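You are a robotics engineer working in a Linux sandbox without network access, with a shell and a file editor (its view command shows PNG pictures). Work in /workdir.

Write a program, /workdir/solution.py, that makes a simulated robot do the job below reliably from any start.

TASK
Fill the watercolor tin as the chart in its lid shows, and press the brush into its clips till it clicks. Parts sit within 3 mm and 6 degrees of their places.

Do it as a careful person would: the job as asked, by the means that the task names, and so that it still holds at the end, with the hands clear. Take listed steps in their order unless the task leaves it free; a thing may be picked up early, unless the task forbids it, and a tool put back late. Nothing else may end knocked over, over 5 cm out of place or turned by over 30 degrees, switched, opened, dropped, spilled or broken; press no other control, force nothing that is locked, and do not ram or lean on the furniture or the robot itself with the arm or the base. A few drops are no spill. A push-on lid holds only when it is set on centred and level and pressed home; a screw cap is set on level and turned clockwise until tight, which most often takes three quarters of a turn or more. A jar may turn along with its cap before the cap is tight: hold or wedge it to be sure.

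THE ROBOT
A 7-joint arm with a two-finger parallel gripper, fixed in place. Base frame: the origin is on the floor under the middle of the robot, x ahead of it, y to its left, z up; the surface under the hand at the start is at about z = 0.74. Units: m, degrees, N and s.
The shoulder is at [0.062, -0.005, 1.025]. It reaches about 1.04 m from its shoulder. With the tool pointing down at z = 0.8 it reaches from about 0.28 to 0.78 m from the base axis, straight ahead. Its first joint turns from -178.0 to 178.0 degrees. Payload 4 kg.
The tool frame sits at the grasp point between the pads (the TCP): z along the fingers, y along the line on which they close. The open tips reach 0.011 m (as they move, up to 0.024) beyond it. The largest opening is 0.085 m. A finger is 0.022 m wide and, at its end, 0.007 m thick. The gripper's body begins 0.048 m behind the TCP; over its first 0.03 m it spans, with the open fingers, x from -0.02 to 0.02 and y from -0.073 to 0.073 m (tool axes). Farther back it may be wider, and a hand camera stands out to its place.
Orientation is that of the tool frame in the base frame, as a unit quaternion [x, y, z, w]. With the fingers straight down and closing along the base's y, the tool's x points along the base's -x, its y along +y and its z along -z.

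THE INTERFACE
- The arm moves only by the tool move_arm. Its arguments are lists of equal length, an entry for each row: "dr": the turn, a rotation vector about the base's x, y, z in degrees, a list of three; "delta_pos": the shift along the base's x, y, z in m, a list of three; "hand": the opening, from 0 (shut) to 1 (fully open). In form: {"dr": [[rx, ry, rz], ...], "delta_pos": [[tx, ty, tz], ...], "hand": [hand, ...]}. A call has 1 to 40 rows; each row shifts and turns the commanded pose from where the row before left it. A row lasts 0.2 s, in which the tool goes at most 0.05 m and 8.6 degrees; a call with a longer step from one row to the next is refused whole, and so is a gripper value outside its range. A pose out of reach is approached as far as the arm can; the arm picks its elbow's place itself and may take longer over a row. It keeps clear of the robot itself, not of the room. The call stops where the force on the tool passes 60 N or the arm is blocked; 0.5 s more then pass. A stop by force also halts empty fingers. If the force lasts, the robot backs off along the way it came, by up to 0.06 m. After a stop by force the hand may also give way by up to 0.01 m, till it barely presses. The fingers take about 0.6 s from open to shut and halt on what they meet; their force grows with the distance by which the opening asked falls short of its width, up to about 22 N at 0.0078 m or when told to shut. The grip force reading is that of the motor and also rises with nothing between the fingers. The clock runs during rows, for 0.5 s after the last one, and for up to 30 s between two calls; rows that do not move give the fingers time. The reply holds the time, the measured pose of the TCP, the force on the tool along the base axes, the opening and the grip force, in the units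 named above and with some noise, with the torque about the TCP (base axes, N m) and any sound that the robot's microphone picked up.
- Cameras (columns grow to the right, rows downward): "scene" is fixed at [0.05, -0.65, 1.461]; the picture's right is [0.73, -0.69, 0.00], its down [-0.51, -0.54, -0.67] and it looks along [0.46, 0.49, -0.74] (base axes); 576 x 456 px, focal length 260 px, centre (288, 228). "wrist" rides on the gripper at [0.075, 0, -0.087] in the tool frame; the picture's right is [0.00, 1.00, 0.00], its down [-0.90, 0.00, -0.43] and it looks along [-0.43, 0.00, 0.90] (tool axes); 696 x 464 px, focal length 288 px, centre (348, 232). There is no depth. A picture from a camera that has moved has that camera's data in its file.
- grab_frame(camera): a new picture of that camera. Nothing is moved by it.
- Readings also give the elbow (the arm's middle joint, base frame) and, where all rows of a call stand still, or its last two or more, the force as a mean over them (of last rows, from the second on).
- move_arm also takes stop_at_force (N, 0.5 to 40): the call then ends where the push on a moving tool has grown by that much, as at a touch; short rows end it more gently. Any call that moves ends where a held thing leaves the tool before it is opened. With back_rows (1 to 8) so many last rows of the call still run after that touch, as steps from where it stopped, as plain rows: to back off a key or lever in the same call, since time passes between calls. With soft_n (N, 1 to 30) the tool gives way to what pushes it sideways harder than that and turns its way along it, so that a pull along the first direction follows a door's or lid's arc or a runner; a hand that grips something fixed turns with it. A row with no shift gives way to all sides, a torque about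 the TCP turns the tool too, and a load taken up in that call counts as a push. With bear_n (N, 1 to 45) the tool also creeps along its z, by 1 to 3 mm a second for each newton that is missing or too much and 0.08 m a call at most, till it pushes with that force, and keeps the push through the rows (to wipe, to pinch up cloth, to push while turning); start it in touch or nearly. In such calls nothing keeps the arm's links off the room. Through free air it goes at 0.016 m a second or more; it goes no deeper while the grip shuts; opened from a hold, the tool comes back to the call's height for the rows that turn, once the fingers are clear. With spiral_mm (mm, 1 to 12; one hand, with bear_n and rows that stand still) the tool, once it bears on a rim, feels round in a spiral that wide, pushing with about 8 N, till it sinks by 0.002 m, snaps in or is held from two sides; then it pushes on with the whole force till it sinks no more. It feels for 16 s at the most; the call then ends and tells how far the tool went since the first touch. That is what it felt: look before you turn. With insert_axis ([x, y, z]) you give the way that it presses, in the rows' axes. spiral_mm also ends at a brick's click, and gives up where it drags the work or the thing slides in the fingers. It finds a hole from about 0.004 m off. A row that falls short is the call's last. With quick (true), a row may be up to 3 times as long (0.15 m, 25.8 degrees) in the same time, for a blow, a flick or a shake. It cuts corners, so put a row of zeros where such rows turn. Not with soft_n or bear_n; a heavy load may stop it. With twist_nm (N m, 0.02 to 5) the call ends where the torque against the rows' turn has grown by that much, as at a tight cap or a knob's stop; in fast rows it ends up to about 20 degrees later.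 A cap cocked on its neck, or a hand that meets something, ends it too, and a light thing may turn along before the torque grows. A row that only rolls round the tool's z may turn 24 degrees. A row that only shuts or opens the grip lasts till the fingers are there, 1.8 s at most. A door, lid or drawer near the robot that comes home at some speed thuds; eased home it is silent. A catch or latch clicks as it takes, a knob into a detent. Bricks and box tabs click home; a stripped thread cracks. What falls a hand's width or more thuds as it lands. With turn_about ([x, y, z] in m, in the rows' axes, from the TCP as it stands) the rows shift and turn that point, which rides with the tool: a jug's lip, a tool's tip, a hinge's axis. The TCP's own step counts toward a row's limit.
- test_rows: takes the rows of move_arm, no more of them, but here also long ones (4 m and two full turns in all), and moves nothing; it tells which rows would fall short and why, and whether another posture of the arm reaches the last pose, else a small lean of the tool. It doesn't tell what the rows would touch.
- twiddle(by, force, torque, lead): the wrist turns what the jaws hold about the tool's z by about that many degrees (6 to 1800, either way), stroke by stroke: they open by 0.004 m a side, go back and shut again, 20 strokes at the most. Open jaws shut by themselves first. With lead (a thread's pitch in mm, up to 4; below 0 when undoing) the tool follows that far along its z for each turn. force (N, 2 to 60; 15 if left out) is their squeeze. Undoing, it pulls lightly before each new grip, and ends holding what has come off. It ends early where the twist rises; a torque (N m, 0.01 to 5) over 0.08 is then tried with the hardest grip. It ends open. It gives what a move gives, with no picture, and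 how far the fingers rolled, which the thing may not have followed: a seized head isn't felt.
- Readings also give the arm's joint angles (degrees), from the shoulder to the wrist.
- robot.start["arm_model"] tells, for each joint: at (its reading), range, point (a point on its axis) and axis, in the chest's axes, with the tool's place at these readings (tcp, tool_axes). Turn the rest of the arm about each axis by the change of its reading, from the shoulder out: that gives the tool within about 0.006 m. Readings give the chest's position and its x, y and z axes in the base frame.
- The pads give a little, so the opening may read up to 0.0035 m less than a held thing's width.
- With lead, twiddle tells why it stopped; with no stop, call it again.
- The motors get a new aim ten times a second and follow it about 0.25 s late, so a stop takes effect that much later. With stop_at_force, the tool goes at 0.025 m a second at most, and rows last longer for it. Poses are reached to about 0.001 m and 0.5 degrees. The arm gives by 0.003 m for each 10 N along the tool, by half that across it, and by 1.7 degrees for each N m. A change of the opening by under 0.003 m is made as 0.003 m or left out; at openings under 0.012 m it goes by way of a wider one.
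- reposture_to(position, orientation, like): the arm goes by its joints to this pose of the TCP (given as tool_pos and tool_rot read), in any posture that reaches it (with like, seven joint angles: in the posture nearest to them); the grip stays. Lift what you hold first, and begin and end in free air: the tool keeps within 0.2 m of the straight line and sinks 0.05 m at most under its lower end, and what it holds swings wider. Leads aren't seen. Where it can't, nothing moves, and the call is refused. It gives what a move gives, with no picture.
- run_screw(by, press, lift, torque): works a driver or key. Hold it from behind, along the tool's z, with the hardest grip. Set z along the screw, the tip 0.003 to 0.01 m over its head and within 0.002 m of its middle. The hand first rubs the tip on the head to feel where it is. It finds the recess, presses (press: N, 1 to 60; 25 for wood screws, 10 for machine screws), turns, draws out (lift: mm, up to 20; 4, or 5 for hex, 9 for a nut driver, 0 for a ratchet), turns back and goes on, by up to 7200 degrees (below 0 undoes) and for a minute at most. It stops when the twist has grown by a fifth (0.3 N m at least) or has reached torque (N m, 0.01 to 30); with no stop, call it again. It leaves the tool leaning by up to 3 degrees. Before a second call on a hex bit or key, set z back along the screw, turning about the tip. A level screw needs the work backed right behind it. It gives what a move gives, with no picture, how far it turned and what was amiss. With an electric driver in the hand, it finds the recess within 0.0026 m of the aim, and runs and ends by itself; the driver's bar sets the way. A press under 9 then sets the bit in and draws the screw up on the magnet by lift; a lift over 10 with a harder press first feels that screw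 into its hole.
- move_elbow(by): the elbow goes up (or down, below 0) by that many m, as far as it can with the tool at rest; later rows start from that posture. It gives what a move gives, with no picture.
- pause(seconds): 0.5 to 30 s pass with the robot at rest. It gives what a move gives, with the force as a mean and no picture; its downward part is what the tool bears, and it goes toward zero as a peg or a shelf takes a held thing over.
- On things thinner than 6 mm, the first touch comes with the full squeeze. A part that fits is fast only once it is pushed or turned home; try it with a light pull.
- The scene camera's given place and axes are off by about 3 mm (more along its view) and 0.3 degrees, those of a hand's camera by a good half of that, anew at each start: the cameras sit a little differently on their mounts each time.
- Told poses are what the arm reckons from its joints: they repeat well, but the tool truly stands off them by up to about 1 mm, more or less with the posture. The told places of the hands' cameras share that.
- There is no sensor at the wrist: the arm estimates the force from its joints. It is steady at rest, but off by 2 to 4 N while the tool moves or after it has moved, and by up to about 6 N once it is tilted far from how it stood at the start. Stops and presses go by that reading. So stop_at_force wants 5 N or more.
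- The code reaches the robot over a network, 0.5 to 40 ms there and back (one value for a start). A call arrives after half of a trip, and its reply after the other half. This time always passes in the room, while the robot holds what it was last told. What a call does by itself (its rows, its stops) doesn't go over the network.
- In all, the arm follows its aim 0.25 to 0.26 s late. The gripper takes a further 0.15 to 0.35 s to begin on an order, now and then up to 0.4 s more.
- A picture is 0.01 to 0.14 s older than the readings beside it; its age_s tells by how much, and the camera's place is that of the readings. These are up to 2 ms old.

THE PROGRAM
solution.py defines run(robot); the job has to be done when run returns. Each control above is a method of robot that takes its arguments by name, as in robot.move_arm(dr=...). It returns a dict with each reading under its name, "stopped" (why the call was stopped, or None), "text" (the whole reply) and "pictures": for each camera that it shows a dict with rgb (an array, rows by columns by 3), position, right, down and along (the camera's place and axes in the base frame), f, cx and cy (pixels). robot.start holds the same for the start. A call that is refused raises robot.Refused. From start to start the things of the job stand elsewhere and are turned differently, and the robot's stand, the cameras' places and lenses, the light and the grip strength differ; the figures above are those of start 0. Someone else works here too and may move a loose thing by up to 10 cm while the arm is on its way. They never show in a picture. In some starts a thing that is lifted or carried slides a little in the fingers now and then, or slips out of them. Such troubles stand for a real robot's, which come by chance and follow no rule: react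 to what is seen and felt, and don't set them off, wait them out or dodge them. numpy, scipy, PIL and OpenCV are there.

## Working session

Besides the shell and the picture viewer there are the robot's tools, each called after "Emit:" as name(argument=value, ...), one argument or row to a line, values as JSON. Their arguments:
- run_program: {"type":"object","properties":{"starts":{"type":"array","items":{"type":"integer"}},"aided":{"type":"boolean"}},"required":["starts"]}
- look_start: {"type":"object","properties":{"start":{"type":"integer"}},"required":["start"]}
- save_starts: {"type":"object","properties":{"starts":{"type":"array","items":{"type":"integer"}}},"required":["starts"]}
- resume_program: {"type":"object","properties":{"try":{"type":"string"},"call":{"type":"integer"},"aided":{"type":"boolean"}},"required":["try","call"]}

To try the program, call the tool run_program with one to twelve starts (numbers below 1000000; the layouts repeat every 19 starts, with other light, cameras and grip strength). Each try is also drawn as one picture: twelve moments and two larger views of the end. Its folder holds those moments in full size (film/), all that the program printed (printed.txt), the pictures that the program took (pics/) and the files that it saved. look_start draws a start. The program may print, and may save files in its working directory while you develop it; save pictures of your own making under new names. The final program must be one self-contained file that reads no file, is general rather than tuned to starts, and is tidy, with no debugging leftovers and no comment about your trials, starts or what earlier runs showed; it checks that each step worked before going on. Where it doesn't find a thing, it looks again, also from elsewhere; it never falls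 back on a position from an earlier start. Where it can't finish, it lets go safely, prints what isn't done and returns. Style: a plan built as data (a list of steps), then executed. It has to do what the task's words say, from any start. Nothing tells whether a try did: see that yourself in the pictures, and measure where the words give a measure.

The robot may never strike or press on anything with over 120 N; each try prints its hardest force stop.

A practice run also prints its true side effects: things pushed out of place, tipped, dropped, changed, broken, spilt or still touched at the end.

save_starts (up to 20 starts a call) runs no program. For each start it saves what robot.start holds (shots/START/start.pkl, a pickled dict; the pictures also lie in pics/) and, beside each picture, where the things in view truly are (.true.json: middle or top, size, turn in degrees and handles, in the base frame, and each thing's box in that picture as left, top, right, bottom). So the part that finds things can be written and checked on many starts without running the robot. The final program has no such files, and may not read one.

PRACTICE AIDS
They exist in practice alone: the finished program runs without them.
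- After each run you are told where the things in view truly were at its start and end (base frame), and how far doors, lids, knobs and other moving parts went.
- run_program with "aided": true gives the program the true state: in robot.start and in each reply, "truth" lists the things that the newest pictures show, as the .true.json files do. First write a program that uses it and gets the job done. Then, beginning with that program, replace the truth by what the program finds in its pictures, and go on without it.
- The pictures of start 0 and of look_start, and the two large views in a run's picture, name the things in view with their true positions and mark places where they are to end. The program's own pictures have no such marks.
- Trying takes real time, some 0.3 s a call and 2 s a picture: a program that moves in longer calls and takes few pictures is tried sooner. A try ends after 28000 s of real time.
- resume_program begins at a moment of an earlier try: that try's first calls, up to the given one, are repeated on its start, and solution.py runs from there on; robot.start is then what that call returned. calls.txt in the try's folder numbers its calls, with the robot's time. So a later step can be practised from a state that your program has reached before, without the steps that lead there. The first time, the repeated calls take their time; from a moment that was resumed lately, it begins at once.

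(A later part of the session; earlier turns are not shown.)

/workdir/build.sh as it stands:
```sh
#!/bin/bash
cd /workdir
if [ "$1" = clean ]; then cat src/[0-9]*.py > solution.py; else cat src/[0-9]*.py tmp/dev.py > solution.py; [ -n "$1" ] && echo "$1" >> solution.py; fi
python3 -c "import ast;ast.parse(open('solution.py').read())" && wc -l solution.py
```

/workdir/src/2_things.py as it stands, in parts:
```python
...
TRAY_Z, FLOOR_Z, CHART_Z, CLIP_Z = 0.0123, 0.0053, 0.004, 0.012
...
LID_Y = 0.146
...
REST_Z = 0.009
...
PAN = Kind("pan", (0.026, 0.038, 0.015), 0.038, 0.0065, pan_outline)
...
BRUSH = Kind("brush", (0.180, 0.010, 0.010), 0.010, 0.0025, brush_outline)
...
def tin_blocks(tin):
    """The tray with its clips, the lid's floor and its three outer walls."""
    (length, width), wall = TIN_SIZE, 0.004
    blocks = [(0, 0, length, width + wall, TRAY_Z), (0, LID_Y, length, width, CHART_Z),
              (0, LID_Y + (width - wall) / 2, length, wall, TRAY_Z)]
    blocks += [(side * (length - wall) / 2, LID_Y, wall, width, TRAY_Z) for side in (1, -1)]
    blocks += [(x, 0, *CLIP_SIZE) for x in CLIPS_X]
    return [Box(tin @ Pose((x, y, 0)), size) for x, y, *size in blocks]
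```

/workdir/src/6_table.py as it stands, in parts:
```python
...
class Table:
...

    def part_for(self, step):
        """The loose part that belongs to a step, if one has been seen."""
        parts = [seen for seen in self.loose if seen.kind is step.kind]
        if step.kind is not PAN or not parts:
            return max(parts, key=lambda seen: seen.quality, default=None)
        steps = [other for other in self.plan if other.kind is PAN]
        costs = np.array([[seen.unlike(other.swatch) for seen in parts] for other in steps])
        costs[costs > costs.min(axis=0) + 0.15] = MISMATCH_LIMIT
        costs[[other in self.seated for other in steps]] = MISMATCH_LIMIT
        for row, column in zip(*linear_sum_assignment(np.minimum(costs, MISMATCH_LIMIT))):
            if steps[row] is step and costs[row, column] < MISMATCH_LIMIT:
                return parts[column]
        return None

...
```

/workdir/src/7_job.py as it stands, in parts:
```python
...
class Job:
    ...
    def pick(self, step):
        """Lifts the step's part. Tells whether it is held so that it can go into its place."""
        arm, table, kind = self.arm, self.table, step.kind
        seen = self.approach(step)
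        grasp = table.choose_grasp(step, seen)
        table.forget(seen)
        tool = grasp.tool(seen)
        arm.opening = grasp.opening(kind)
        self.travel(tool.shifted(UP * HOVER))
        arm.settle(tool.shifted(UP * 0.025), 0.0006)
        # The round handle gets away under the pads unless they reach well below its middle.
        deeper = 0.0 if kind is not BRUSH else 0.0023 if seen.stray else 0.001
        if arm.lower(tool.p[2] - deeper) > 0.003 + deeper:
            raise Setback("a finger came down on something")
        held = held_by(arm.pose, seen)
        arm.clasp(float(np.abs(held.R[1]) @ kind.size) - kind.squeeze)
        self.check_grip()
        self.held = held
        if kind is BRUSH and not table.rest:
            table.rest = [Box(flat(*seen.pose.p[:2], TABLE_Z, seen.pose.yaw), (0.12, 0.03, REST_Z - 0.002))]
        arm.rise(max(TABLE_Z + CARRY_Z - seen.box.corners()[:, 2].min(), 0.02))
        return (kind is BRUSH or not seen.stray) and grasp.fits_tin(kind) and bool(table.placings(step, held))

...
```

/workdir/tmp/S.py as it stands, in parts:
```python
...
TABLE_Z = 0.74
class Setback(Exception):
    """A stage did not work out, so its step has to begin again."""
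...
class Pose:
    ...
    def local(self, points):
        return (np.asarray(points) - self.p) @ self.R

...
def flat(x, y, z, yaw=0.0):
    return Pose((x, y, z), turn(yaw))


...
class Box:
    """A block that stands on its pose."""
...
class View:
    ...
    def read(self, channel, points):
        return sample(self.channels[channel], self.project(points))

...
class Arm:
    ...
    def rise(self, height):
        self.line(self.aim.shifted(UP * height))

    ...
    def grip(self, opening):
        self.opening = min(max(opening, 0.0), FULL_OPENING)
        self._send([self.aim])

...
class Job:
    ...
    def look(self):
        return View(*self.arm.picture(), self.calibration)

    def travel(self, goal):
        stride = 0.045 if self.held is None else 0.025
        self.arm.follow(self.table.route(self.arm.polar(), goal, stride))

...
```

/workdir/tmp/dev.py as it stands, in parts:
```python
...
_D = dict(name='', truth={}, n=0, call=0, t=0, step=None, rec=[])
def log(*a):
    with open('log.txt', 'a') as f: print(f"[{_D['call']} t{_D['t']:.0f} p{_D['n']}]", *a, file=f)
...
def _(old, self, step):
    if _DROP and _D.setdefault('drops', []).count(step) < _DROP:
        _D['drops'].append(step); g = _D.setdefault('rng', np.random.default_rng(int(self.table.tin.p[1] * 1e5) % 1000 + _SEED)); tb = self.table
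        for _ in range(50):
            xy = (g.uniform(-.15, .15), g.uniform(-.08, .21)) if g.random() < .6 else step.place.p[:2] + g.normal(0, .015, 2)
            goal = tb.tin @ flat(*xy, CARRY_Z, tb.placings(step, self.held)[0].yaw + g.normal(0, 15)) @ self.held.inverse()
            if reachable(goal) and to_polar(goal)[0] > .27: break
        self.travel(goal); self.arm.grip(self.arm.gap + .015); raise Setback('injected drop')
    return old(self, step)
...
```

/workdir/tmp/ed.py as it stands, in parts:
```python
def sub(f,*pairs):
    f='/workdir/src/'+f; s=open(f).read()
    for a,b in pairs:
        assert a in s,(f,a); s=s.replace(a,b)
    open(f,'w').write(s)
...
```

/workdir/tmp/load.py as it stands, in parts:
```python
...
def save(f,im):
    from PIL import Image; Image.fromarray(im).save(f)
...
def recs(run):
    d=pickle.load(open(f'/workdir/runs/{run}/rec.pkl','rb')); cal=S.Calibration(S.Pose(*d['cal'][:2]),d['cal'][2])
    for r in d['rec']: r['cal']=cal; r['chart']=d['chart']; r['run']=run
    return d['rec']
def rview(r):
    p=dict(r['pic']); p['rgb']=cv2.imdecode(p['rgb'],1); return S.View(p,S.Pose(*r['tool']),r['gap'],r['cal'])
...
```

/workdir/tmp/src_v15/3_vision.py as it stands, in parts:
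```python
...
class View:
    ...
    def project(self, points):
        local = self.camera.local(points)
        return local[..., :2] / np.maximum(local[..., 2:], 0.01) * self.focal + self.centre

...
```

View /workdir/tmp/o.png

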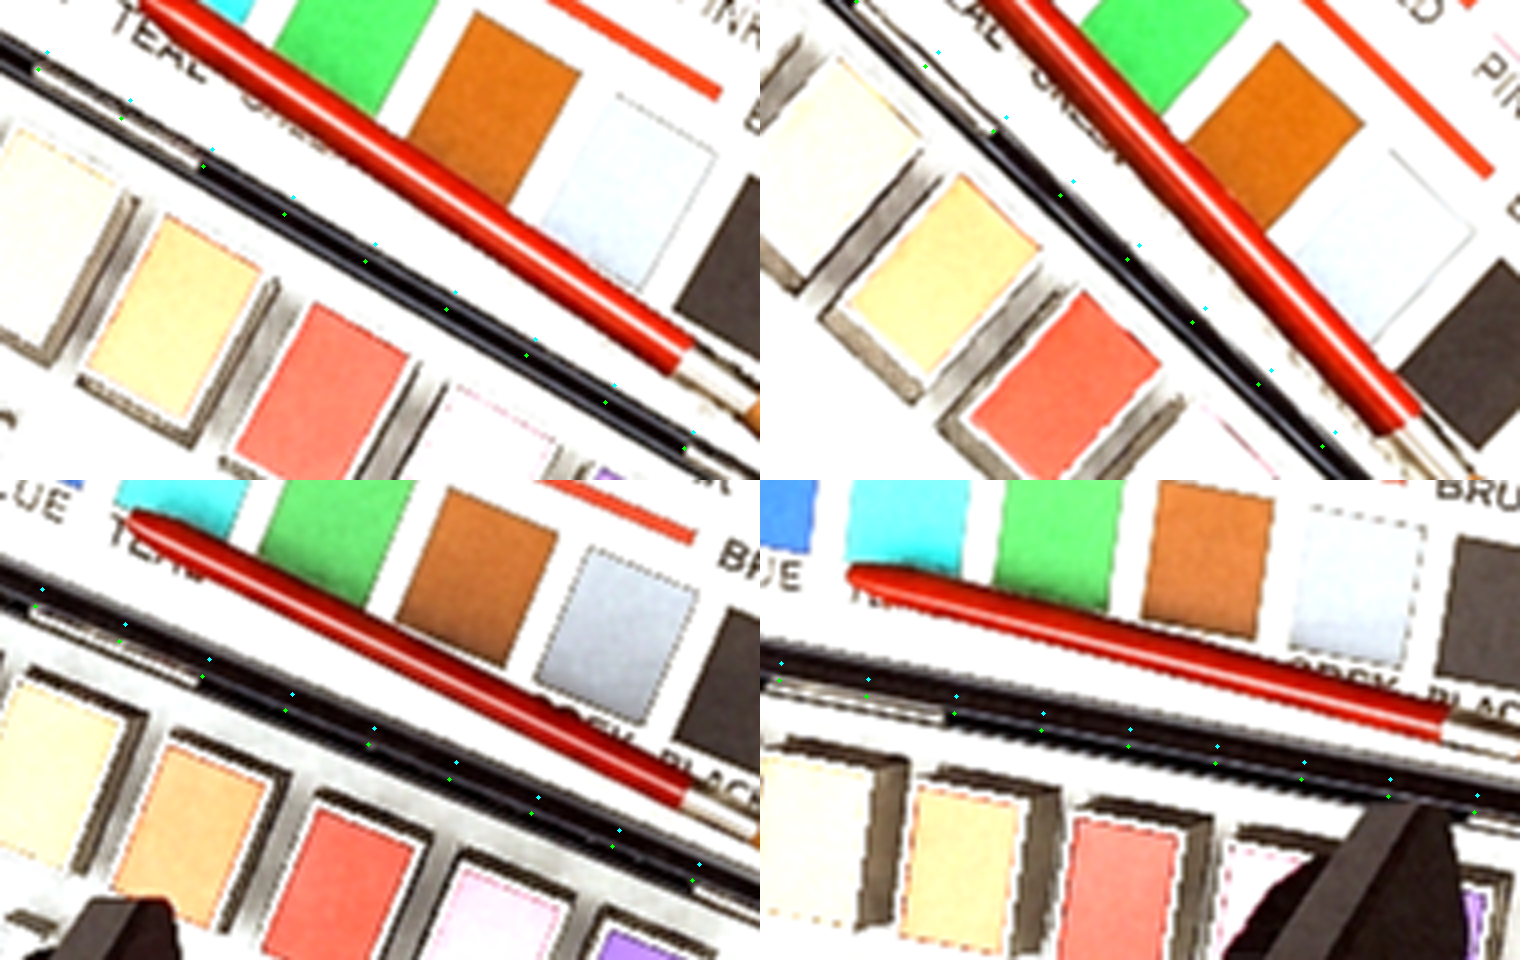

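```bash
cd /workdir/tmp; cat > e1.py <<'E'
from ed import *
sub('2_things.py',
 ('"""The tray with its clips, the lid\'s floor and its three outer walls."""', '"""The tray with its clips, and the lid\'s floor and walls."""'),
 ("""(0, LID_Y, length, width, CHART_Z),
              (0, LID_Y + (width - wall) / 2, length, wall, TRAY_Z)]
""","""(0, LID_Y, length, width, CHART_Z)]
    blocks += [(0, LID_Y + side * (width - wall) / 2, length, wall, TRAY_Z) for side in (1, -1)]
"""))
sub('6_table.py',
 ("    def part_for(self, step):", '''    def taken(self, seen):
        """Takes in that a part is in the hand. Only a pan has its like, and the brush leaves its rest behind."""
        self.loose = [other for other in self.loose if other.kind is PAN or other.kind is not seen.kind]
        if seen.kind is BRUSH and not self.rest:
            self.rest = [Box(flat(*seen.pose.p[:2], TABLE_Z, seen.pose.yaw), (0.12, 0.03, REST_Z - 0.002))]

    def part_for(self, step):'''))
sub('7_job.py',
 ("""        if kind is BRUSH and not table.rest:
            table.rest = [Box(flat(*seen.pose.p[:2], TABLE_Z, seen.pose.yaw), (0.12, 0.03, REST_Z - 0.002))]
""","        table.taken(seen)\n"))
E
python3 e1.py; cd ..; grep -c injected runs/*/log.txt | grep -v ':0'; grep -h STRAY runs/0[01]*/log.txt runs/02[0-3]*/log.txt | sed 's/.*STRAY //' | awk '{print $1}' | sort | uniq -c; grep STRAY runs/0[01]*/log.txt runs/02[0-2]*/log.txt | sed 's/log.txt.*STRAY//; s/(array.*truth/ /' | cut -c1-110 | tail -70
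```

```text
runs/011_start20/log.txt:15
runs/011_start25/log.txt:15
runs/025_start56/log.txt:3
runs/028_start56/log.txt:2
runs/033_start56/log.txt:10
    107 BAD
     41 ok
runs/011_start20/ BAD None truth ([0.488, -0.184, 0.755], 96.0, 90) cpu 4
runs/011_start20/ BAD None truth ([0.488, -0.184, 0.755], 96.0, 90) cpu 3
runs/011_start20/ ok   ([0.63, -0.172, 0.754], -98.0, 0) cpu 17
runs/011_start20/ BAD None truth ([0.397, -0.336, 0.747], -65.0, 180) cpu 44
runs/011_start20/ BAD None truth ([0.398, -0.337, 0.747], -65.0, 180) cpu 47
runs/011_start20/ BAD None truth ([0.398, -0.337, 0.747], -64.0, 180) cpu 42
runs/011_start20/ BAD None truth ([0.399, -0.336, 0.747], -63.0, 180) cpu 41
runs/011_start20/ BAD None truth ([0.399, -0.336, 0.747], -63.0, 180) cpu 41
runs/011_start20/ BAD None truth ([0.692, 0.018, 0.762], -85.0, 90) cpu 42
runs/011_start20/ BAD None truth ([0.692, 0.018, 0.762], -85.0, 90) cpu 43
runs/011_start20/ BAD None truth ([0.692, 0.018, 0.762], -85.0, 90) cpu 44
runs/011_start20/ BAD None truth ([0.692, 0.018, 0.762], -85.0, 90) cpu 45
runs/011_start20/ BAD None truth ([0.692, 0.018, 0.762], -85.0, 90) cpu 44
runs/011_start20/ ok   ([0.542, -0.017, 0.759], 89.0, 0) cpu 42
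runs/011_start20/ ok   ([0.542, -0.017, 0.759], 89.0, 0) cpu 40
runs/011_start20/ ok   ([0.542, -0.017, 0.759], 89.0, 0) cpu 40
runs/011_start20/ BAD None truth ([0.584, -0.01, 0.764], 127.0, 90) cpu 41
runs/011_start20/ BAD None truth ([0.484, -0.204, 0.755], 104.0, 90) cpu 4
runs/011_start20/ BAD   ([0.715, -0.379, 0.754], -105.0, 11) cpu 4
runs/011_start20/ BAD   ([0.715, -0.379, 0.754], -105.0, 11) cpu 5
runs/011_start20/ BAD   ([0.715, -0.379, 0.754], -105.0, 11) cpu 4
runs/011_start20/ BAD   ([0.715, -0.379, 0.754], -105.0, 11) cpu 6
runs/011_start20/ BAD None truth ([0.399, -0.336, 0.747], -63.0, 180) cpu 57
runs/011_start20/ BAD None truth ([0.397, -0.337, 0.747], -63.0, 180) cpu 52
runs/011_start20/ BAD None truth ([0.398, -0.337, 0.747], -63.0, 180) cpu 50
runs/011_start20/ BAD None truth ([0.398, -0.337, 0.747], -63.0, 180) cpu 47
runs/011_start20/ BAD None truth ([0.397, -0.336, 0.747], -63.0, 180) cpu 48
runs/011_start20/ BAD None truth ([0.694, 0.019, 0.762], -83.0, 90) cpu 48
runs/011_start20/ BAD None truth ([0.694, 0.019, 0.762], -83.0, 90) cpu 45
runs/011_start20/ BAD None truth ([0.694, 0.018, 0.762], -83.0, 90) cpu 47
runs/011_start20/ BAD None truth ([0.695, 0.018, 0.762], -82.0, 90) cpu 47
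runs/011_start20/ BAD None truth ([0.695, 0.018, 0.762], -82.0, 90) cpu 47
runs/011_start20/ ok   ([0.542, -0.019, 0.759], 88.0, 0) cpu 48
runs/011_start20/ ok   ([0.569, -0.121, 0.753], -88.0, 0) cpu 50
runs/011_start20/ ok   ([0.62, -0.02, 0.757], -87.0, 45) cpu 4
runs/011_start20/ ok   ([0.62, -0.02, 0.757], -88.0, 72) cpu 4
runs/011_start25/ ok   ([0.751, 0.048, 0.75], -84.0, 0) cpu 32
runs/011_start25/ ok   ([0.631, 0.183, 0.768], -84.0, 0) cpu 30
runs/011_start25/ ok   ([0.637, 0.111, 0.759], 81.0, 0) cpu 31
runs/011_start25/ ok   ([0.653, 0.043, 0.759], -69.0, 1) cpu 31
runs/011_start25/ ok   ([0.664, -0.032, 0.759], -90.0, 18) cpu 33
runs/011_start25/ ok   ([0.52, 0.162, 0.76], -80.0, 5) cpu 33
runs/011_start25/ ok   ([0.559, 0.078, 0.759], 125.0, 5) cpu 32
runs/011_start25/ ok   ([0.72, 0.159, 0.75], -77.0, 0) cpu 34
runs/011_start25/ ok   ([0.57, -0.034, 0.759], -100.0, 0) cpu 37
runs/011_start25/ ok   ([0.752, 0.003, 0.752], -63.0, 0) cpu 6
runs/011_start25/ ok   ([0.578, -0.049, 0.757], -81.0, 8) cpu 5
runs/011_start25/ ok   ([0.659, -0.036, 0.754], -115.0, 0) cpu 14
runs/011_start25/ BAD   ([0.672, 0.091, 0.758], -72.0, 90) cpu 37
runs/011_start25/ ok   ([0.603, 0.009, 0.753], 100.0, 0) cpu 31
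runs/011_start25/ ok   ([0.617, 0.016, 0.753], 102.0, 0) cpu 34
runs/011_start25/ ok   ([0.617, 0.016, 0.753], 102.0, 0) cpu 31
runs/011_start25/ ok   ([0.619, 0.016, 0.753], 103.0, 0) cpu 36
runs/011_start25/ ok   ([0.619, 0.016, 0.753], 103.0, 0) cpu 33
runs/011_start25/ ok   ([0.619, 0.016, 0.753], 103.0, 0) cpu 32
runs/011_start25/ ok   ([0.621, 0.014, 0.753], 103.0, 0) cpu 36
runs/011_start25/ ok   ([0.645, -0.03, 0.754], -76.0, 0) cpu 5
runs/011_start25/ ok   ([0.652, 0.129, 0.759], -67.0, 76) cpu 4
runs/011_start25/ ok   ([0.632, 0.023, 0.753], 104.0, 0) cpu 39
runs/011_start25/ ok   ([0.645, -0.03, 0.754], -76.0, 0) cpu 5
runs/011_start25/ ok   ([0.645, -0.03, 0.757], -76.0, 8) cpu 5
runs/012_start28/ BAD   ([0.721, 0.335, 0.747], -157.0, 0) cpu 36
runs/012_start28/ BAD   ([0.721, 0.335, 0.747], -157.0, 0) cpu 34
runs/012_start28/ BAD   ([0.721, 0.335, 0.747], -157.0, 0) cpu 34
runs/012_start28/ BAD   ([0.721, 0.335, 0.747], -157.0, 0) cpu 35
runs/022_start40/ BAD None truth ([0.707, 0.675, 0.747], 58.0, 0) cpu 7
runs/022_start40/ BAD None truth ([0.707, 0.675, 0.747], 58.0, 0) cpu 7
runs/022_start40/ BAD None truth ([0.707, 0.675, 0.747], 58.0, 0) cpu 7
runs/022_start40/ BAD None truth ([0.707, 0.675, 0.747], 58.0, 0) cpu 7
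runs/022_start40/ BAD None truth ([0.707, 0.675, 0.747], 58.0, 0) cpu 8
```

```bash
cd /workdir; python3 - <<'E'
s=open('/workdir/tmp/dev.py').read()
s=s.replace("self.travel(goal); self.arm.grip(self.arm.gap + .015); raise Setback('injected drop')","self.travel(goal); self.arm.grip(self.arm.gap + .015); self.arm.rise(.05); self.look(); t = _D['now'].get(_D['name']); log('  DROPPED', _D['name'], t and (np.round(tb.tin.local(t['centre']) * 1000), t['yaw'], t['tilt'])); raise Setback('injected drop')")
open('/workdir/tmp/dev.py','w').write(s)
E
./build.sh '_DROP=1;ATTEMPTS=3;ROUNDS=1'
```

```text
1658 solution.py
```

Emit:
run_program(
  starts=[20,25,28,31,34,37],
  aided=true,
)

```text
start 20: the program ran to its end; ended at 2699 s after 1671 calls; force stops 0; side effects: none; picture: runs/034_start20/film.png
truly, at the start (base frame, m): watercolor tin middle [0.585, -0.05, 0.75], turned -90.0 degrees; teal watercolor pan middle [0.428, 0.098, 0.747], turned -166.0 degrees; red watercolor pan middle [0.726, 0.149, 0.747], turned -120.0 degrees; black watercolor pan middle [0.751, 0.359, 0.747], turned 147.0 degrees; yellow watercolor pan middle [0.592, 0.259, 0.747], turned 65.0 degrees; pink watercolor pan middle [0.543, 0.472, 0.747], turned 168.0 degrees; brown watercolor pan middle [0.397, 0.009, 0.747], turned 35.0 degrees; green watercolor pan middle [0.46, -0.178, 0.747], turned 44.0 degrees; white watercolor pan middle [0.566, -0.446, 0.747], turned 173.0 degrees; purple watercolor pan middle [0.464, -0.256, 0.747], turned -50.0 degrees; orange watercolor pan middle [0.67, -0.252, 0.747], turned -136.0 degrees; grey watercolor pan middle [0.566, -0.24, 0.747], turned -33.0 degrees; blue watercolor pan middle [0.563, -0.386, 0.747], turned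 130.0 degrees; small mixing cup middle [0.756, -0.241, 0.749], turned -17.0 degrees; yellow lifting sponge middle [0.739, 0.218, 0.749], turned 115.0 degrees; watercolor brush middle [0.715, -0.379, 0.754], turned -105.0 degrees
truly, at the end (base frame, m): watercolor tin middle [0.585, -0.05, 0.75], turned -90.0 degrees; teal watercolor pan middle [0.544, 0.033, 0.753], turned -90.0 degrees; red watercolor pan middle [0.626, -0.037, 0.753], turned 90.0 degrees; black watercolor pan middle [0.544, -0.107, 0.753], turned 90.0 degrees; yellow watercolor pan middle [0.703, 0.009, 0.75], turned 109.0 degrees; pink watercolor pan middle [0.626, -0.072, 0.753], turned -90.0 degrees; brown watercolor pan middle [0.687, 0.07, 0.756], turned -43.0 degrees; green watercolor pan middle [0.544, -0.002, 0.753], turned -90.0 degrees; white watercolor pan middle [0.626, 0.068, 0.753], turned 90.0 degrees; purple watercolor pan middle [0.626, -0.107, 0.753], turned -90.0 degrees; orange watercolor pan middle [0.626, -0.002, 0.753], turned 89.0 degrees; grey watercolor pan middle [0.738, -0.17, 0.756], turned -74.0 degrees; blue watercolor pan middle [0.625, 0.031, 0.759], turned 68.0 degrees; small mixing cup middle [0.625, -0.161, 0.754], turned -167.0 degrees; yellow lifting sponge middle [0.543, -0.16, 0.754], turned 89.0 degrees; watercolor brush middle [0.585, -0.02, 0.757], turned -90.0 degrees
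Not done: pan 2 of the hinge row; it is not to be found.
Not done: pan 1 of the front row; it is not to be found.
Not done: pan 4 of the front row; it is not to be found.
Not done: pan 5 of the front row; it is not to be found.

start 25: the program ran to its end; ended at 3142 s after 2082 calls; force stops 1, the hardest at 63 N; side effects: none; picture: runs/034_start25/film.png
truly, at the start (base frame, m): watercolor tin middle [0.6, 0.067, 0.75], turned -81.0 degrees; teal watercolor pan middle [0.668, 0.365, 0.747], turned 37.0 degrees; red watercolor pan middle [0.73, 0.455, 0.747], turned 52.0 degrees; black watercolor pan middle [0.561, 0.281, 0.747], turned 67.0 degrees; yellow watercolor pan middle [0.608, 0.603, 0.747], turned -51.0 degrees; pink watercolor pan middle [0.666, 0.452, 0.747], turned -25.0 degrees; brown watercolor pan middle [0.719, 0.3, 0.747], turned 160.0 degrees; green watercolor pan middle [0.46, 0.074, 0.747], turned -56.0 degrees; white watercolor pan middle [0.417, -0.06, 0.747], turned -164.0 degrees; purple watercolor pan middle [0.611, -0.396, 0.747], turned 52.0 degrees; orange watercolor pan middle [0.675, -0.317, 0.747], turned 41.0 degrees; grey watercolor pan middle [0.466, -0.153, 0.747], turned -176.0 degrees; blue watercolor pan middle [0.544, -0.206, 0.747], turned 87.0 degrees; small mixing cup middle [0.53, -0.286, 0.749], turned -59.0 degrees; yellow lifting sponge middle [0.509, 0.508, 0.749], turned 33.0 degrees; watercolor brush middle [0.754, -0.194, 0.754], turned -106.0 degrees
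truly, at the end (base frame, m): watercolor tin middle [0.597, 0.067, 0.75], turned -81.0 degrees; teal watercolor pan middle [0.544, 0.142, 0.753], turned -81.0 degrees; red watercolor pan middle [0.636, 0.086, 0.753], turned -81.0 degrees; black watercolor pan middle [0.459, 0.036, 0.747], turned 104.0 degrees; yellow watercolor pan middle [0.625, 0.155, 0.753], turned 99.0 degrees; pink watercolor pan middle [0.444, -0.049, 0.759], turned -137.0 degrees; brown watercolor pan middle [0.555, 0.074, 0.753], turned -81.0 degrees; green watercolor pan middle [0.704, 0.264, 0.747], turned -86.0 degrees; white watercolor pan middle [0.62, 0.189, 0.753], turned -82.0 degrees; purple watercolor pan middle [0.493, -0.024, 0.753], turned -42.0 degrees; orange watercolor pan middle [0.63, 0.12, 0.753], turned 99.0 degrees; grey watercolor pan middle [0.566, 0.0, 0.758], turned 92.0 degrees; blue watercolor pan middle [0.538, 0.177, 0.753], turned -81.0 degrees; small mixing cup middle [0.655, -0.037, 0.754], turned 162.0 degrees; yellow lifting sponge middle [0.574, -0.049, 0.754], turned -81.0 degrees; watercolor brush middle [0.593, 0.096, 0.757], turned -81.0 degrees
Not done: pan 5 of the hinge row; it is not to be found.
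Not done: pan 6 of the hinge row; it is not to be found.
Not done: pan 3 of the front row; it is not to be found.
Not done: pan 5 of the front row; it is not to be found.
Not done: pan 6 of the front row; it does not go into its place.

start 28: the program ran to its end; ended at 1590 s after 1076 calls; force stops 0; side effects: none; picture: runs/034_start28/film.png
truly, at the start (base frame, m): watercolor tin middle [0.597, 0.169, 0.75], turned -90.0 degrees; teal watercolor pan middle [0.721, 0.336, 0.747], turned -164.0 degrees; red watercolor pan middle [0.471, 0.142, 0.747], turned 80.0 degrees; black watercolor pan middle [0.622, 0.382, 0.747], turned -113.0 degrees; yellow watercolor pan middle [0.389, 0.451, 0.747], turned 6.0 degrees; pink watercolor pan middle [0.413, 0.377, 0.747], turned 24.0 degrees; brown watercolor pan middle [0.478, 0.47, 0.747], turned 162.0 degrees; green watercolor pan middle [0.731, -0.299, 0.747], turned 63.0 degrees; white watercolor pan middle [0.554, -0.133, 0.747], turned 78.0 degrees; purple watercolor pan middle [0.936, 0.005, 0.747], turned -169.0 degrees; orange watercolor pan middle [0.379, 0.022, 0.747], turned 96.0 degrees; grey watercolor pan middle [0.62, -0.036, 0.747], turned -117.0 degrees; blue watercolor pan middle [0.61, -0.178, 0.747], turned -179.0 degrees; small mixing cup middle [0.458, -0.232, 0.749], turned 133.0 degrees; yellow lifting sponge middle [0.677, 0.654, 0.749], turned -59.0 degrees; watercolor brush middle [0.725, -0.124, 0.754], turned -87.0 degrees
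truly, at the end (base frame, m): watercolor tin middle [0.597, 0.169, 0.75], turned -90.0 degrees; teal watercolor pan middle [0.557, 0.251, 0.753], turned -90.0 degrees; red watercolor pan middle [0.638, 0.182, 0.753], turned 89.0 degrees; black watercolor pan middle [0.556, 0.111, 0.753], turned -90.0 degrees; yellow watercolor pan middle [0.639, 0.251, 0.753], turned 90.0 degrees; pink watercolor pan middle [0.638, 0.147, 0.753], turned -90.0 degrees; brown watercolor pan middle [0.556, 0.182, 0.753], turned -90.0 degrees; green watercolor pan middle [0.556, 0.217, 0.753], turned 90.0 degrees; white watercolor pan middle [0.639, 0.286, 0.753], turned 90.0 degrees; purple watercolor pan middle [0.638, 0.112, 0.753], turned -90.0 degrees; orange watercolor pan middle [0.638, 0.216, 0.753], turned 90.0 degrees; grey watercolor pan middle [0.556, 0.147, 0.753], turned -90.0 degrees; blue watercolor pan middle [0.557, 0.286, 0.753], turned 90.0 degrees; small mixing cup middle [0.638, 0.057, 0.754], turned -44.0 degrees; yellow lifting sponge middle [0.556, 0.057, 0.754], turned 90.0 degrees; watercolor brush middle [0.597, 0.199, 0.757], turned -91.0 degrees

start 31: the program ran to its end; ended at 1498 s after 1045 calls; force stops 0; side effects: none; picture: runs/034_start31/film.png
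truly, at the start (base frame, m): watercolor tin middle [0.454, -0.069, 0.75], turned 150.0 degrees; teal watercolor pan middle [0.71, 0.286, 0.747], turned -148.0 degrees; red watercolor pan middle [0.491, 0.268, 0.747], turned -112.0 degrees; black watercolor pan middle [0.763, 0.071, 0.747], turned 31.0 degrees; yellow watercolor pan middle [0.587, 0.172, 0.747], turned -86.0 degrees; pink watercolor pan middle [0.416, 0.234, 0.747], turned -111.0 degrees; brown watercolor pan middle [0.496, 0.34, 0.747], turned -70.0 degrees; green watercolor pan middle [0.622, -0.349, 0.747], turned -178.0 degrees; white watercolor pan middle [0.622, -0.482, 0.747], turned 5.0 degrees; purple watercolor pan middle [0.742, -0.099, 0.747], turned 130.0 degrees; orange watercolor pan middle [0.801, -0.239, 0.747], turned 77.0 degrees; grey watercolor pan middle [0.574, -0.24, 0.747], turned -7.0 degrees; blue watercolor pan middle [0.456, -0.489, 0.747], turned -176.0 degrees; small mixing cup middle [0.732, -0.496, 0.749], turned 161.0 degrees; yellow lifting sponge middle [0.668, 0.228, 0.749], turned -174.0 degrees; watercolor brush middle [0.699, -0.294, 0.754], turned -79.0 degrees
truly, at the end (base frame, m): watercolor tin middle [0.454, -0.069, 0.75], turned 150.0 degrees; teal watercolor pan middle [0.547, -0.075, 0.753], turned 150.0 degrees; red watercolor pan middle [0.445, -0.111, 0.753], turned 150.0 degrees; black watercolor pan middle [0.425, -0.005, 0.753], turned -30.0 degrees; yellow watercolor pan middle [0.506, -0.146, 0.753], turned 150.0 degrees; pink watercolor pan middle [0.415, -0.094, 0.753], turned 150.0 degrees; brown watercolor pan middle [0.486, -0.04, 0.753], turned 149.0 degrees; green watercolor pan middle [0.516, -0.057, 0.753], turned 150.0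 degrees; white watercolor pan middle [0.536, -0.164, 0.753], turned -30.0 degrees; purple watercolor pan middle [0.384, -0.076, 0.753], turned 150.0 degrees; orange watercolor pan middle [0.476, -0.128, 0.753], turned 150.0 degrees; grey watercolor pan middle [0.455, -0.023, 0.753], turned -30.0 degrees; blue watercolor pan middle [0.577, -0.092, 0.753], turned 150.0 degrees; small mixing cup middle [0.337, -0.049, 0.754], turned 161.0 degrees; yellow lifting sponge middle [0.379, 0.022, 0.754], turned 150.0 degrees; watercolor brush middle [0.48, -0.084, 0.757], turned 150.0 degrees
truly, parts that move: watercolor tin lid turns from 0 (shut) to 180 (open) degrees: 180 at the start, 180 to 180 on the way, 180 at the end

start 34: the program ran to its end; ended at 2232 s after 1422 calls; force stops 0; side effects: none; picture: runs/034_start34/film.png
truly, at the start (base frame, m): watercolor tin middle [0.553, 0.069, 0.75], turned 174.0 degrees; teal watercolor pan middle [0.6, 0.349, 0.747], turned -104.0 degrees; red watercolor pan middle [0.628, 0.43, 0.747], turned 35.0 degrees; black watercolor pan middle [0.646, 0.28, 0.747], turned -109.0 degrees; yellow watercolor pan middle [0.668, 0.345, 0.747], turned 78.0 degrees; pink watercolor pan middle [0.547, 0.365, 0.747], turned -169.0 degrees; brown watercolor pan middle [0.375, 0.2, 0.747], turned -3.0 degrees; green watercolor pan middle [0.679, 0.196, 0.747], turned 152.0 degrees; white watercolor pan middle [0.872, -0.128, 0.747], turned 28.0 degrees; purple watercolor pan middle [0.589, -0.277, 0.747], turned 83.0 degrees; orange watercolor pan middle [0.484, -0.196, 0.747], turned 40.0 degrees; grey watercolor pan middle [0.539, -0.42, 0.747], turned 119.0 degrees; blue watercolor pan middle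 [0.615, -0.205, 0.747], turned -13.0 degrees; small mixing cup middle [0.783, -0.014, 0.749], turned 178.0 degrees; yellow lifting sponge middle [0.727, 0.287, 0.749], turned 139.0 degrees; watercolor brush middle [0.72, -0.264, 0.754], turned -89.0 degrees
truly, at the end (base frame, m): watercolor tin middle [0.553, 0.069, 0.75], turned 174.0 degrees; teal watercolor pan middle [0.64, 0.101, 0.753], turned 174.0 degrees; red watercolor pan middle [0.561, 0.027, 0.753], turned -6.0 degrees; black watercolor pan middle [0.501, 0.116, 0.753], turned 174.0 degrees; yellow watercolor pan middle [0.631, 0.019, 0.753], turned -7.0 degrees; pink watercolor pan middle [0.571, 0.179, 0.753], turned -173.0 degrees; brown watercolor pan middle [0.571, 0.108, 0.753], turned -7.0 degrees; green watercolor pan middle [0.711, 0.045, 0.754], turned -93.0 degrees; white watercolor pan middle [0.666, 0.015, 0.753], turned -7.0 degrees; purple watercolor pan middle [0.492, 0.034, 0.753], turned 173.0 degrees; orange watercolor pan middle [0.597, 0.023, 0.753], turned -6.0 degrees; grey watercolor pan middle [0.536, 0.112, 0.753], turned 174.0 degrees; blue watercolor pan middle [0.675, 0.097, 0.753], turned -6.0 degrees; small mixing cup middle [0.438, 0.041, 0.754], turned 175.0 degrees; yellow lifting sponge middle [0.447, 0.122, 0.754], turned -7.0 degrees; watercolor brush middle [0.583, 0.066, 0.757], turned 174.0 degrees
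Not done: pan 5 of the hinge row; it is not to be found.
Not done: pan 3 of the front row; it is not to be found.

start 37: the program ran to its end; ended at 2194 s after 1590 calls; force stops 0; side effects: none; picture: runs/034_start37/film.png
truly, at the start (base frame, m): watercolor tin middle [0.561, 0.089, 0.75], turned -110.0 degrees; teal watercolor pan middle [0.353, 0.305, 0.747], turned 119.0 degrees; red watercolor pan middle [0.686, 0.341, 0.747], turned 30.0 degrees; black watercolor pan middle [0.537, 0.447, 0.747], turned -163.0 degrees; yellow watercolor pan middle [0.597, 0.364, 0.747], turned 53.0 degrees; pink watercolor pan middle [0.543, 0.311, 0.747], turned 83.0 degrees; brown watercolor pan middle [0.485, 0.29, 0.747], turned 36.0 degrees; green watercolor pan middle [0.536, -0.116, 0.747], turned -91.0 degrees; white watercolor pan middle [0.581, -0.182, 0.747], turned -20.0 degrees; purple watercolor pan middle [0.842, -0.187, 0.747], turned -107.0 degrees; orange watercolor pan middle [0.411, -0.118, 0.747], turned 174.0 degrees; grey watercolor pan middle [0.585, -0.496, 0.747], turned -122.0 degrees; blue watercolor pan middle [0.784, -0.185, 0.747], turned 16.0 degrees; small mixing cup middle [0.582, -0.281, 0.749], turned 161.0 degrees; yellow lifting sponge middle [0.554, 0.529, 0.749], turned -35.0 degrees; watercolor brush middle [0.688, -0.215, 0.754], turned -62.0 degrees
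truly, at the end (base frame, m): watercolor tin middle [0.561, 0.089, 0.75], turned -110.0 degrees; teal watercolor pan middle [0.551, 0.181, 0.753], turned 70.0 degrees; red watercolor pan middle [0.604, 0.088, 0.753], turned 70.0 degrees; black watercolor pan middle [0.413, 0.071, 0.747], turned -105.0 degrees; yellow watercolor pan middle [0.628, 0.153, 0.753], turned 70.0 degrees; pink watercolor pan middle [0.592, 0.055, 0.753], turned 70.0 degrees; brown watercolor pan middle [0.496, 0.052, 0.757], turned -110.0 degrees; green watercolor pan middle [0.538, 0.148, 0.753], turned 70.0 degrees; white watercolor pan middle [0.64, 0.187, 0.753], turned 70.0 degrees; purple watercolor pan middle [0.58, 0.021, 0.753], turned -110.0 degrees; orange watercolor pan middle [0.616, 0.12, 0.753], turned -110.0 degrees; grey watercolor pan middle [0.515, 0.083, 0.753], turned 70.0 degrees; blue watercolor pan middle [0.563, 0.214, 0.753], turned 70.0 degrees; small mixing cup middle [0.563, -0.029, 0.754], turned -37.0 degrees; yellow lifting sponge middle [0.485, -0.001, 0.754], turned 70.0 degrees; watercolor brush middle [0.571, 0.117, 0.757], turned -110.0 degrees
Not done: pan 4 of the front row; it is not to be found.
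Not done: pan 6 of the front row; it does not go into its place.
```

```bash
cd /workdir; grep DROPPED runs/034*/log.txt | sed 's/runs.034_//; s/.log.txt//; s/DROPPED//; s/watercolor//; s/array//' | awk '{t=$NF; gsub(/\)/,"",t); if (t+0>12 || $NF=="None") print}' | grep -v brush; grep -c DROPPED runs/034*/log.txt; grep -h SETBACK runs/034*/log.txt | sed 's/.*SETBACK//' | cut -c1-70 | sort | uniq -c
```

```text
start20:[51 t81 p17]    white  pan (([-89.,  49.,  20.]), -72.0, 20)
start20:[116 t188 p30]    yellow  pan (([-60., 106.,  22.]), 113.0, 90)
start20:[280 t427 p83]    red  pan (([-55.,   8.,  24.]), -91.0, 17)
start20:[493 t760 p128]    blue  pan (([-78.,  47.,  22.]), 0.0, 91)
start20:[589 t909 p168]    teal  pan (([-89., -41.,  17.]), -90.0, 20)
start20:[717 t1100 p194]    brown  pan (([-119.,  101.,   16.]), -58.0, 90)
start20:[814 t1271 p234]    grey  pan (([121., 153.,  16.]), -81.0, 90)
start25:[338 t502 p73]    pink  pan (([15., 31., 22.]), -132.0, 26)
start25:[432 t679 p105]    purple  pan (([ 31., -44.,  18.]), -34.0, 15)
start25:[528 t813 p137]    blue  pan (([-53.,  90.,  16.]), -83.0, 22)
start25:[653 t1012 p163]    green  pan (([-179.,  135.,    7.]), -86.0, 180)
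start25:[829 t1288 p218]    grey  pan (([ 61., -41.,  18.]), -147.0, 90)
start28:[721 t1040 p151]    grey  pan (([-36.,   9.,  25.]), -102.0, 17)
start28:[892 t1327 p186]    yellow lifting sponge (([125.,  99.,  18.]), -68.0, 18)
start28:[955 t1416 p199]    small mixing cup (([114.,  40.,  18.]), -124.0, 14)
start31:[304 t441 p73]    pink  pan (([15., 41., 17.]), 149.0, 19)
start31:[576 t822 p127]    green  pan (([49., 13., 25.]), 150.0, 22)
start31:[838 t1226 p181]    yellow lifting sponge (([112., -44.,  21.]), 128.0, 15)
start34:[313 t472 p70]    pink  pan (([ -9., -46.,  22.]), 102.0, 90)
start34:[533 t835 p136]    teal  pan (([ 54., 200.,  16.]), 173.0, 20)
start34:[642 t1022 p159]    green  pan (([-158.,    6.,   15.]), -92.0, 25)
start34:[986 t1516 p234]    yellow lifting sponge (([111., -39.,  20.]), 5.0, 18)
start37:[101 t162 p28]    yellow  pan (([-115.,   10.,   24.]), 70.0, 19)
start37:[265 t394 p62]    red  pan (([-8., 50., 19.]), 45.0, 16)
start37:[669 t963 p142]    brown  pan (([-14., -41.,  21.]), -40.0, 90)
start37:[766 t1126 p182]    grey  pan (([ 28., -44.,  18.]), 47.0, 17)
start37:[1112 t1580 p249]    small mixing cup (([ 51., -35.,  30.]), -93.0, 13)
runs/034_start20/log.txt:15
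runs/034_start25/log.txt:15
runs/034_start28/log.txt:15
runs/034_start31/log.txt:15
runs/034_start34/log.txt:15
runs/034_start37/log.txt:15
     90  injected drop
     11  it does not go into its place
      6  it is not between the fingers
     52  it is not to be found
      2  the arm fell short
```

```bash
cd /workdir/tmp; cat > t50.py <<'E'
from load import *
import collections
cases={}
for st in (20,25,28,31,34,37):
    R=recs(f'034_start{st}')
    groups=collections.OrderedDict()
    for r in R:
        if r['tag'].startswith('tin'): groups.setdefault(r['tag'],[]).append(r)
    for tag,g in groups.items():
        tr={}
        for r in g: tr.update(r['truth'] or {})
        name=g[0]['name']; t=tr.get(name)
        if t and name.endswith('pan') and t['tilt']>40:
            cases.setdefault((st,name),(g,t,tr))
pickle.dump(cases,open('tipped.pkl','wb'))
cols=[]
for (st,name),(g,t,tr) in cases.items():
    print(st,name,t['centre'],t['yaw'],t['tilt'],t['size'])
    col=[]
    for r in g:
        v=rview(r); c=v.project(np.array(t['centre'])); im=np.clip(v.rgb*130,0,255).astype(np.uint8)
        im=cv2.getRectSubPix(im,(72,72),tuple(map(float,np.clip(c,0,[695,463])))); col.append(cv2.resize(im,None,fx=2,fy=2,interpolation=cv2.INTER_CUBIC))
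    cols.append(np.vstack(col))
save('o.png',np.hstack(cols))
E
python3 t50.py; sed -n 110,150p ../src/3_vision.py
```

```text
20 yellow watercolor pan [0.691, 0.011, 0.762] 113.0 90 [0.026, 0.038, 0.015]
20 blue watercolor pan [0.632, 0.029, 0.762] 0.0 91 [0.026, 0.038, 0.015]
20 brown watercolor pan [0.687, 0.07, 0.756] -58.0 90 [0.026, 0.038, 0.015]
20 grey watercolor pan [0.738, -0.17, 0.756] -81.0 90 [0.026, 0.038, 0.015]
25 pink watercolor pan [0.49, -0.023, 0.759] -141.0 90 [0.026, 0.038, 0.015]
25 purple watercolor pan [0.493, -0.024, 0.753] -42.0 90 [0.026, 0.038, 0.015]
25 green watercolor pan [0.704, 0.264, 0.747] -86.0 180 [0.026, 0.038, 0.015]
25 grey watercolor pan [0.566, 0.0, 0.758] -147.0 90 [0.026, 0.038, 0.015]
34 pink watercolor pan [0.568, 0.113, 0.762] 102.0 90 [0.026, 0.038, 0.015]
37 brown watercolor pan [0.528, 0.116, 0.761] -40.0 90 [0.026, 0.038, 0.015]
    probes, along, across, pixels = probes[visible], along[visible], across[visible], pixels[visible]
    profile = np.mean([sample(view.channels[channel], probes + k * along[:, None], order=3)
                       for k in (-1.5, 0.0, 1.5)], axis=0)
    slope = profile[:, 4:] - profile[:, :-4]
    before, here, after = slope[:, :-2], slope[:, 1:-1], slope[:, 2:]
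    peaks = (here > before) & (here >= after) & (here > 0.02)
    offsets = steps[3:-3] + 0.125 * (after - before) / np.maximum(2 * here - before - after, 1e-9)
    score = np.where(peaks, np.sqrt(np.abs(here)) * np.exp(-(steps[3:-3] / reach) ** 2), 0)
    best = np.arange(len(score)), score.argmax(axis=1)
    return outline[visible, 0], across, pixels + offsets[best][:, None] * across, peaks.any(axis=1)


def fit(views, outline, guess, spread, reaches=(5, 3, 2, 2), bloom=0.3):
    """Moves a pose till its outline lies on the edges of the views.

    `spread` tells how far the guess may be off along its own axes: three lengths in mm and
    three angles. `bloom` tells by how many pixels bright areas may look wider than they are.
    Gives the pose and the share of the visible outline that was found.
    """
    stiffness = 1 / np.r_[np.multiply(spread[:3], MM), np.radians(spread[3:]), bloom] ** 2
    change, pose, misses = np.zeros(7), guess, np.empty(0)
    for reach in reaches:
        matches = [(view, *match_edges(view, channel, edges, pose, reach))
                   for view in views for channel, edges in outline(view, pose).items()]
        for _ in range(4):
            normal, pull, misses = np.diag(stiffness), -stiffness * change, []
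            for view, points, across, pixels, found in matches:
                world = pose.carry(points)
                local = view.camera.local(world)
                miss = np.where(found, ((pixels - view.project(world)) * across).sum(axis=1) - change[6], np.inf)
                slant = -(across * local[:, :2]).sum(axis=1) / local[:, 2]
                shift = np.c_[across, slant] @ view.camera.R.T @ guess.R * view.focal / local[:, 2:]
                slopes = np.c_[shift, np.cross((world - pose.p) @ guess.R, shift), np.ones(len(world))]
                weight = 1 / (1 + (miss / (0.3 * reach)) ** 2)
                normal = normal + slopes.T @ (slopes * weight[:, None])
                pull = pull + slopes.T @ (weight * np.where(found, miss, 0))
                misses.append(miss)
            change += np.linalg.solve(normal, pull)
            pose = guess @ Pose(change[:3], Rotation.from_rotvec(change[3:6]).as_matrix())
        misses = np.concatenate(misses)
    return pose, float(np.mean(np.abs(misses) < 0.9)) if len(misses) >= 16 else 0.0
```

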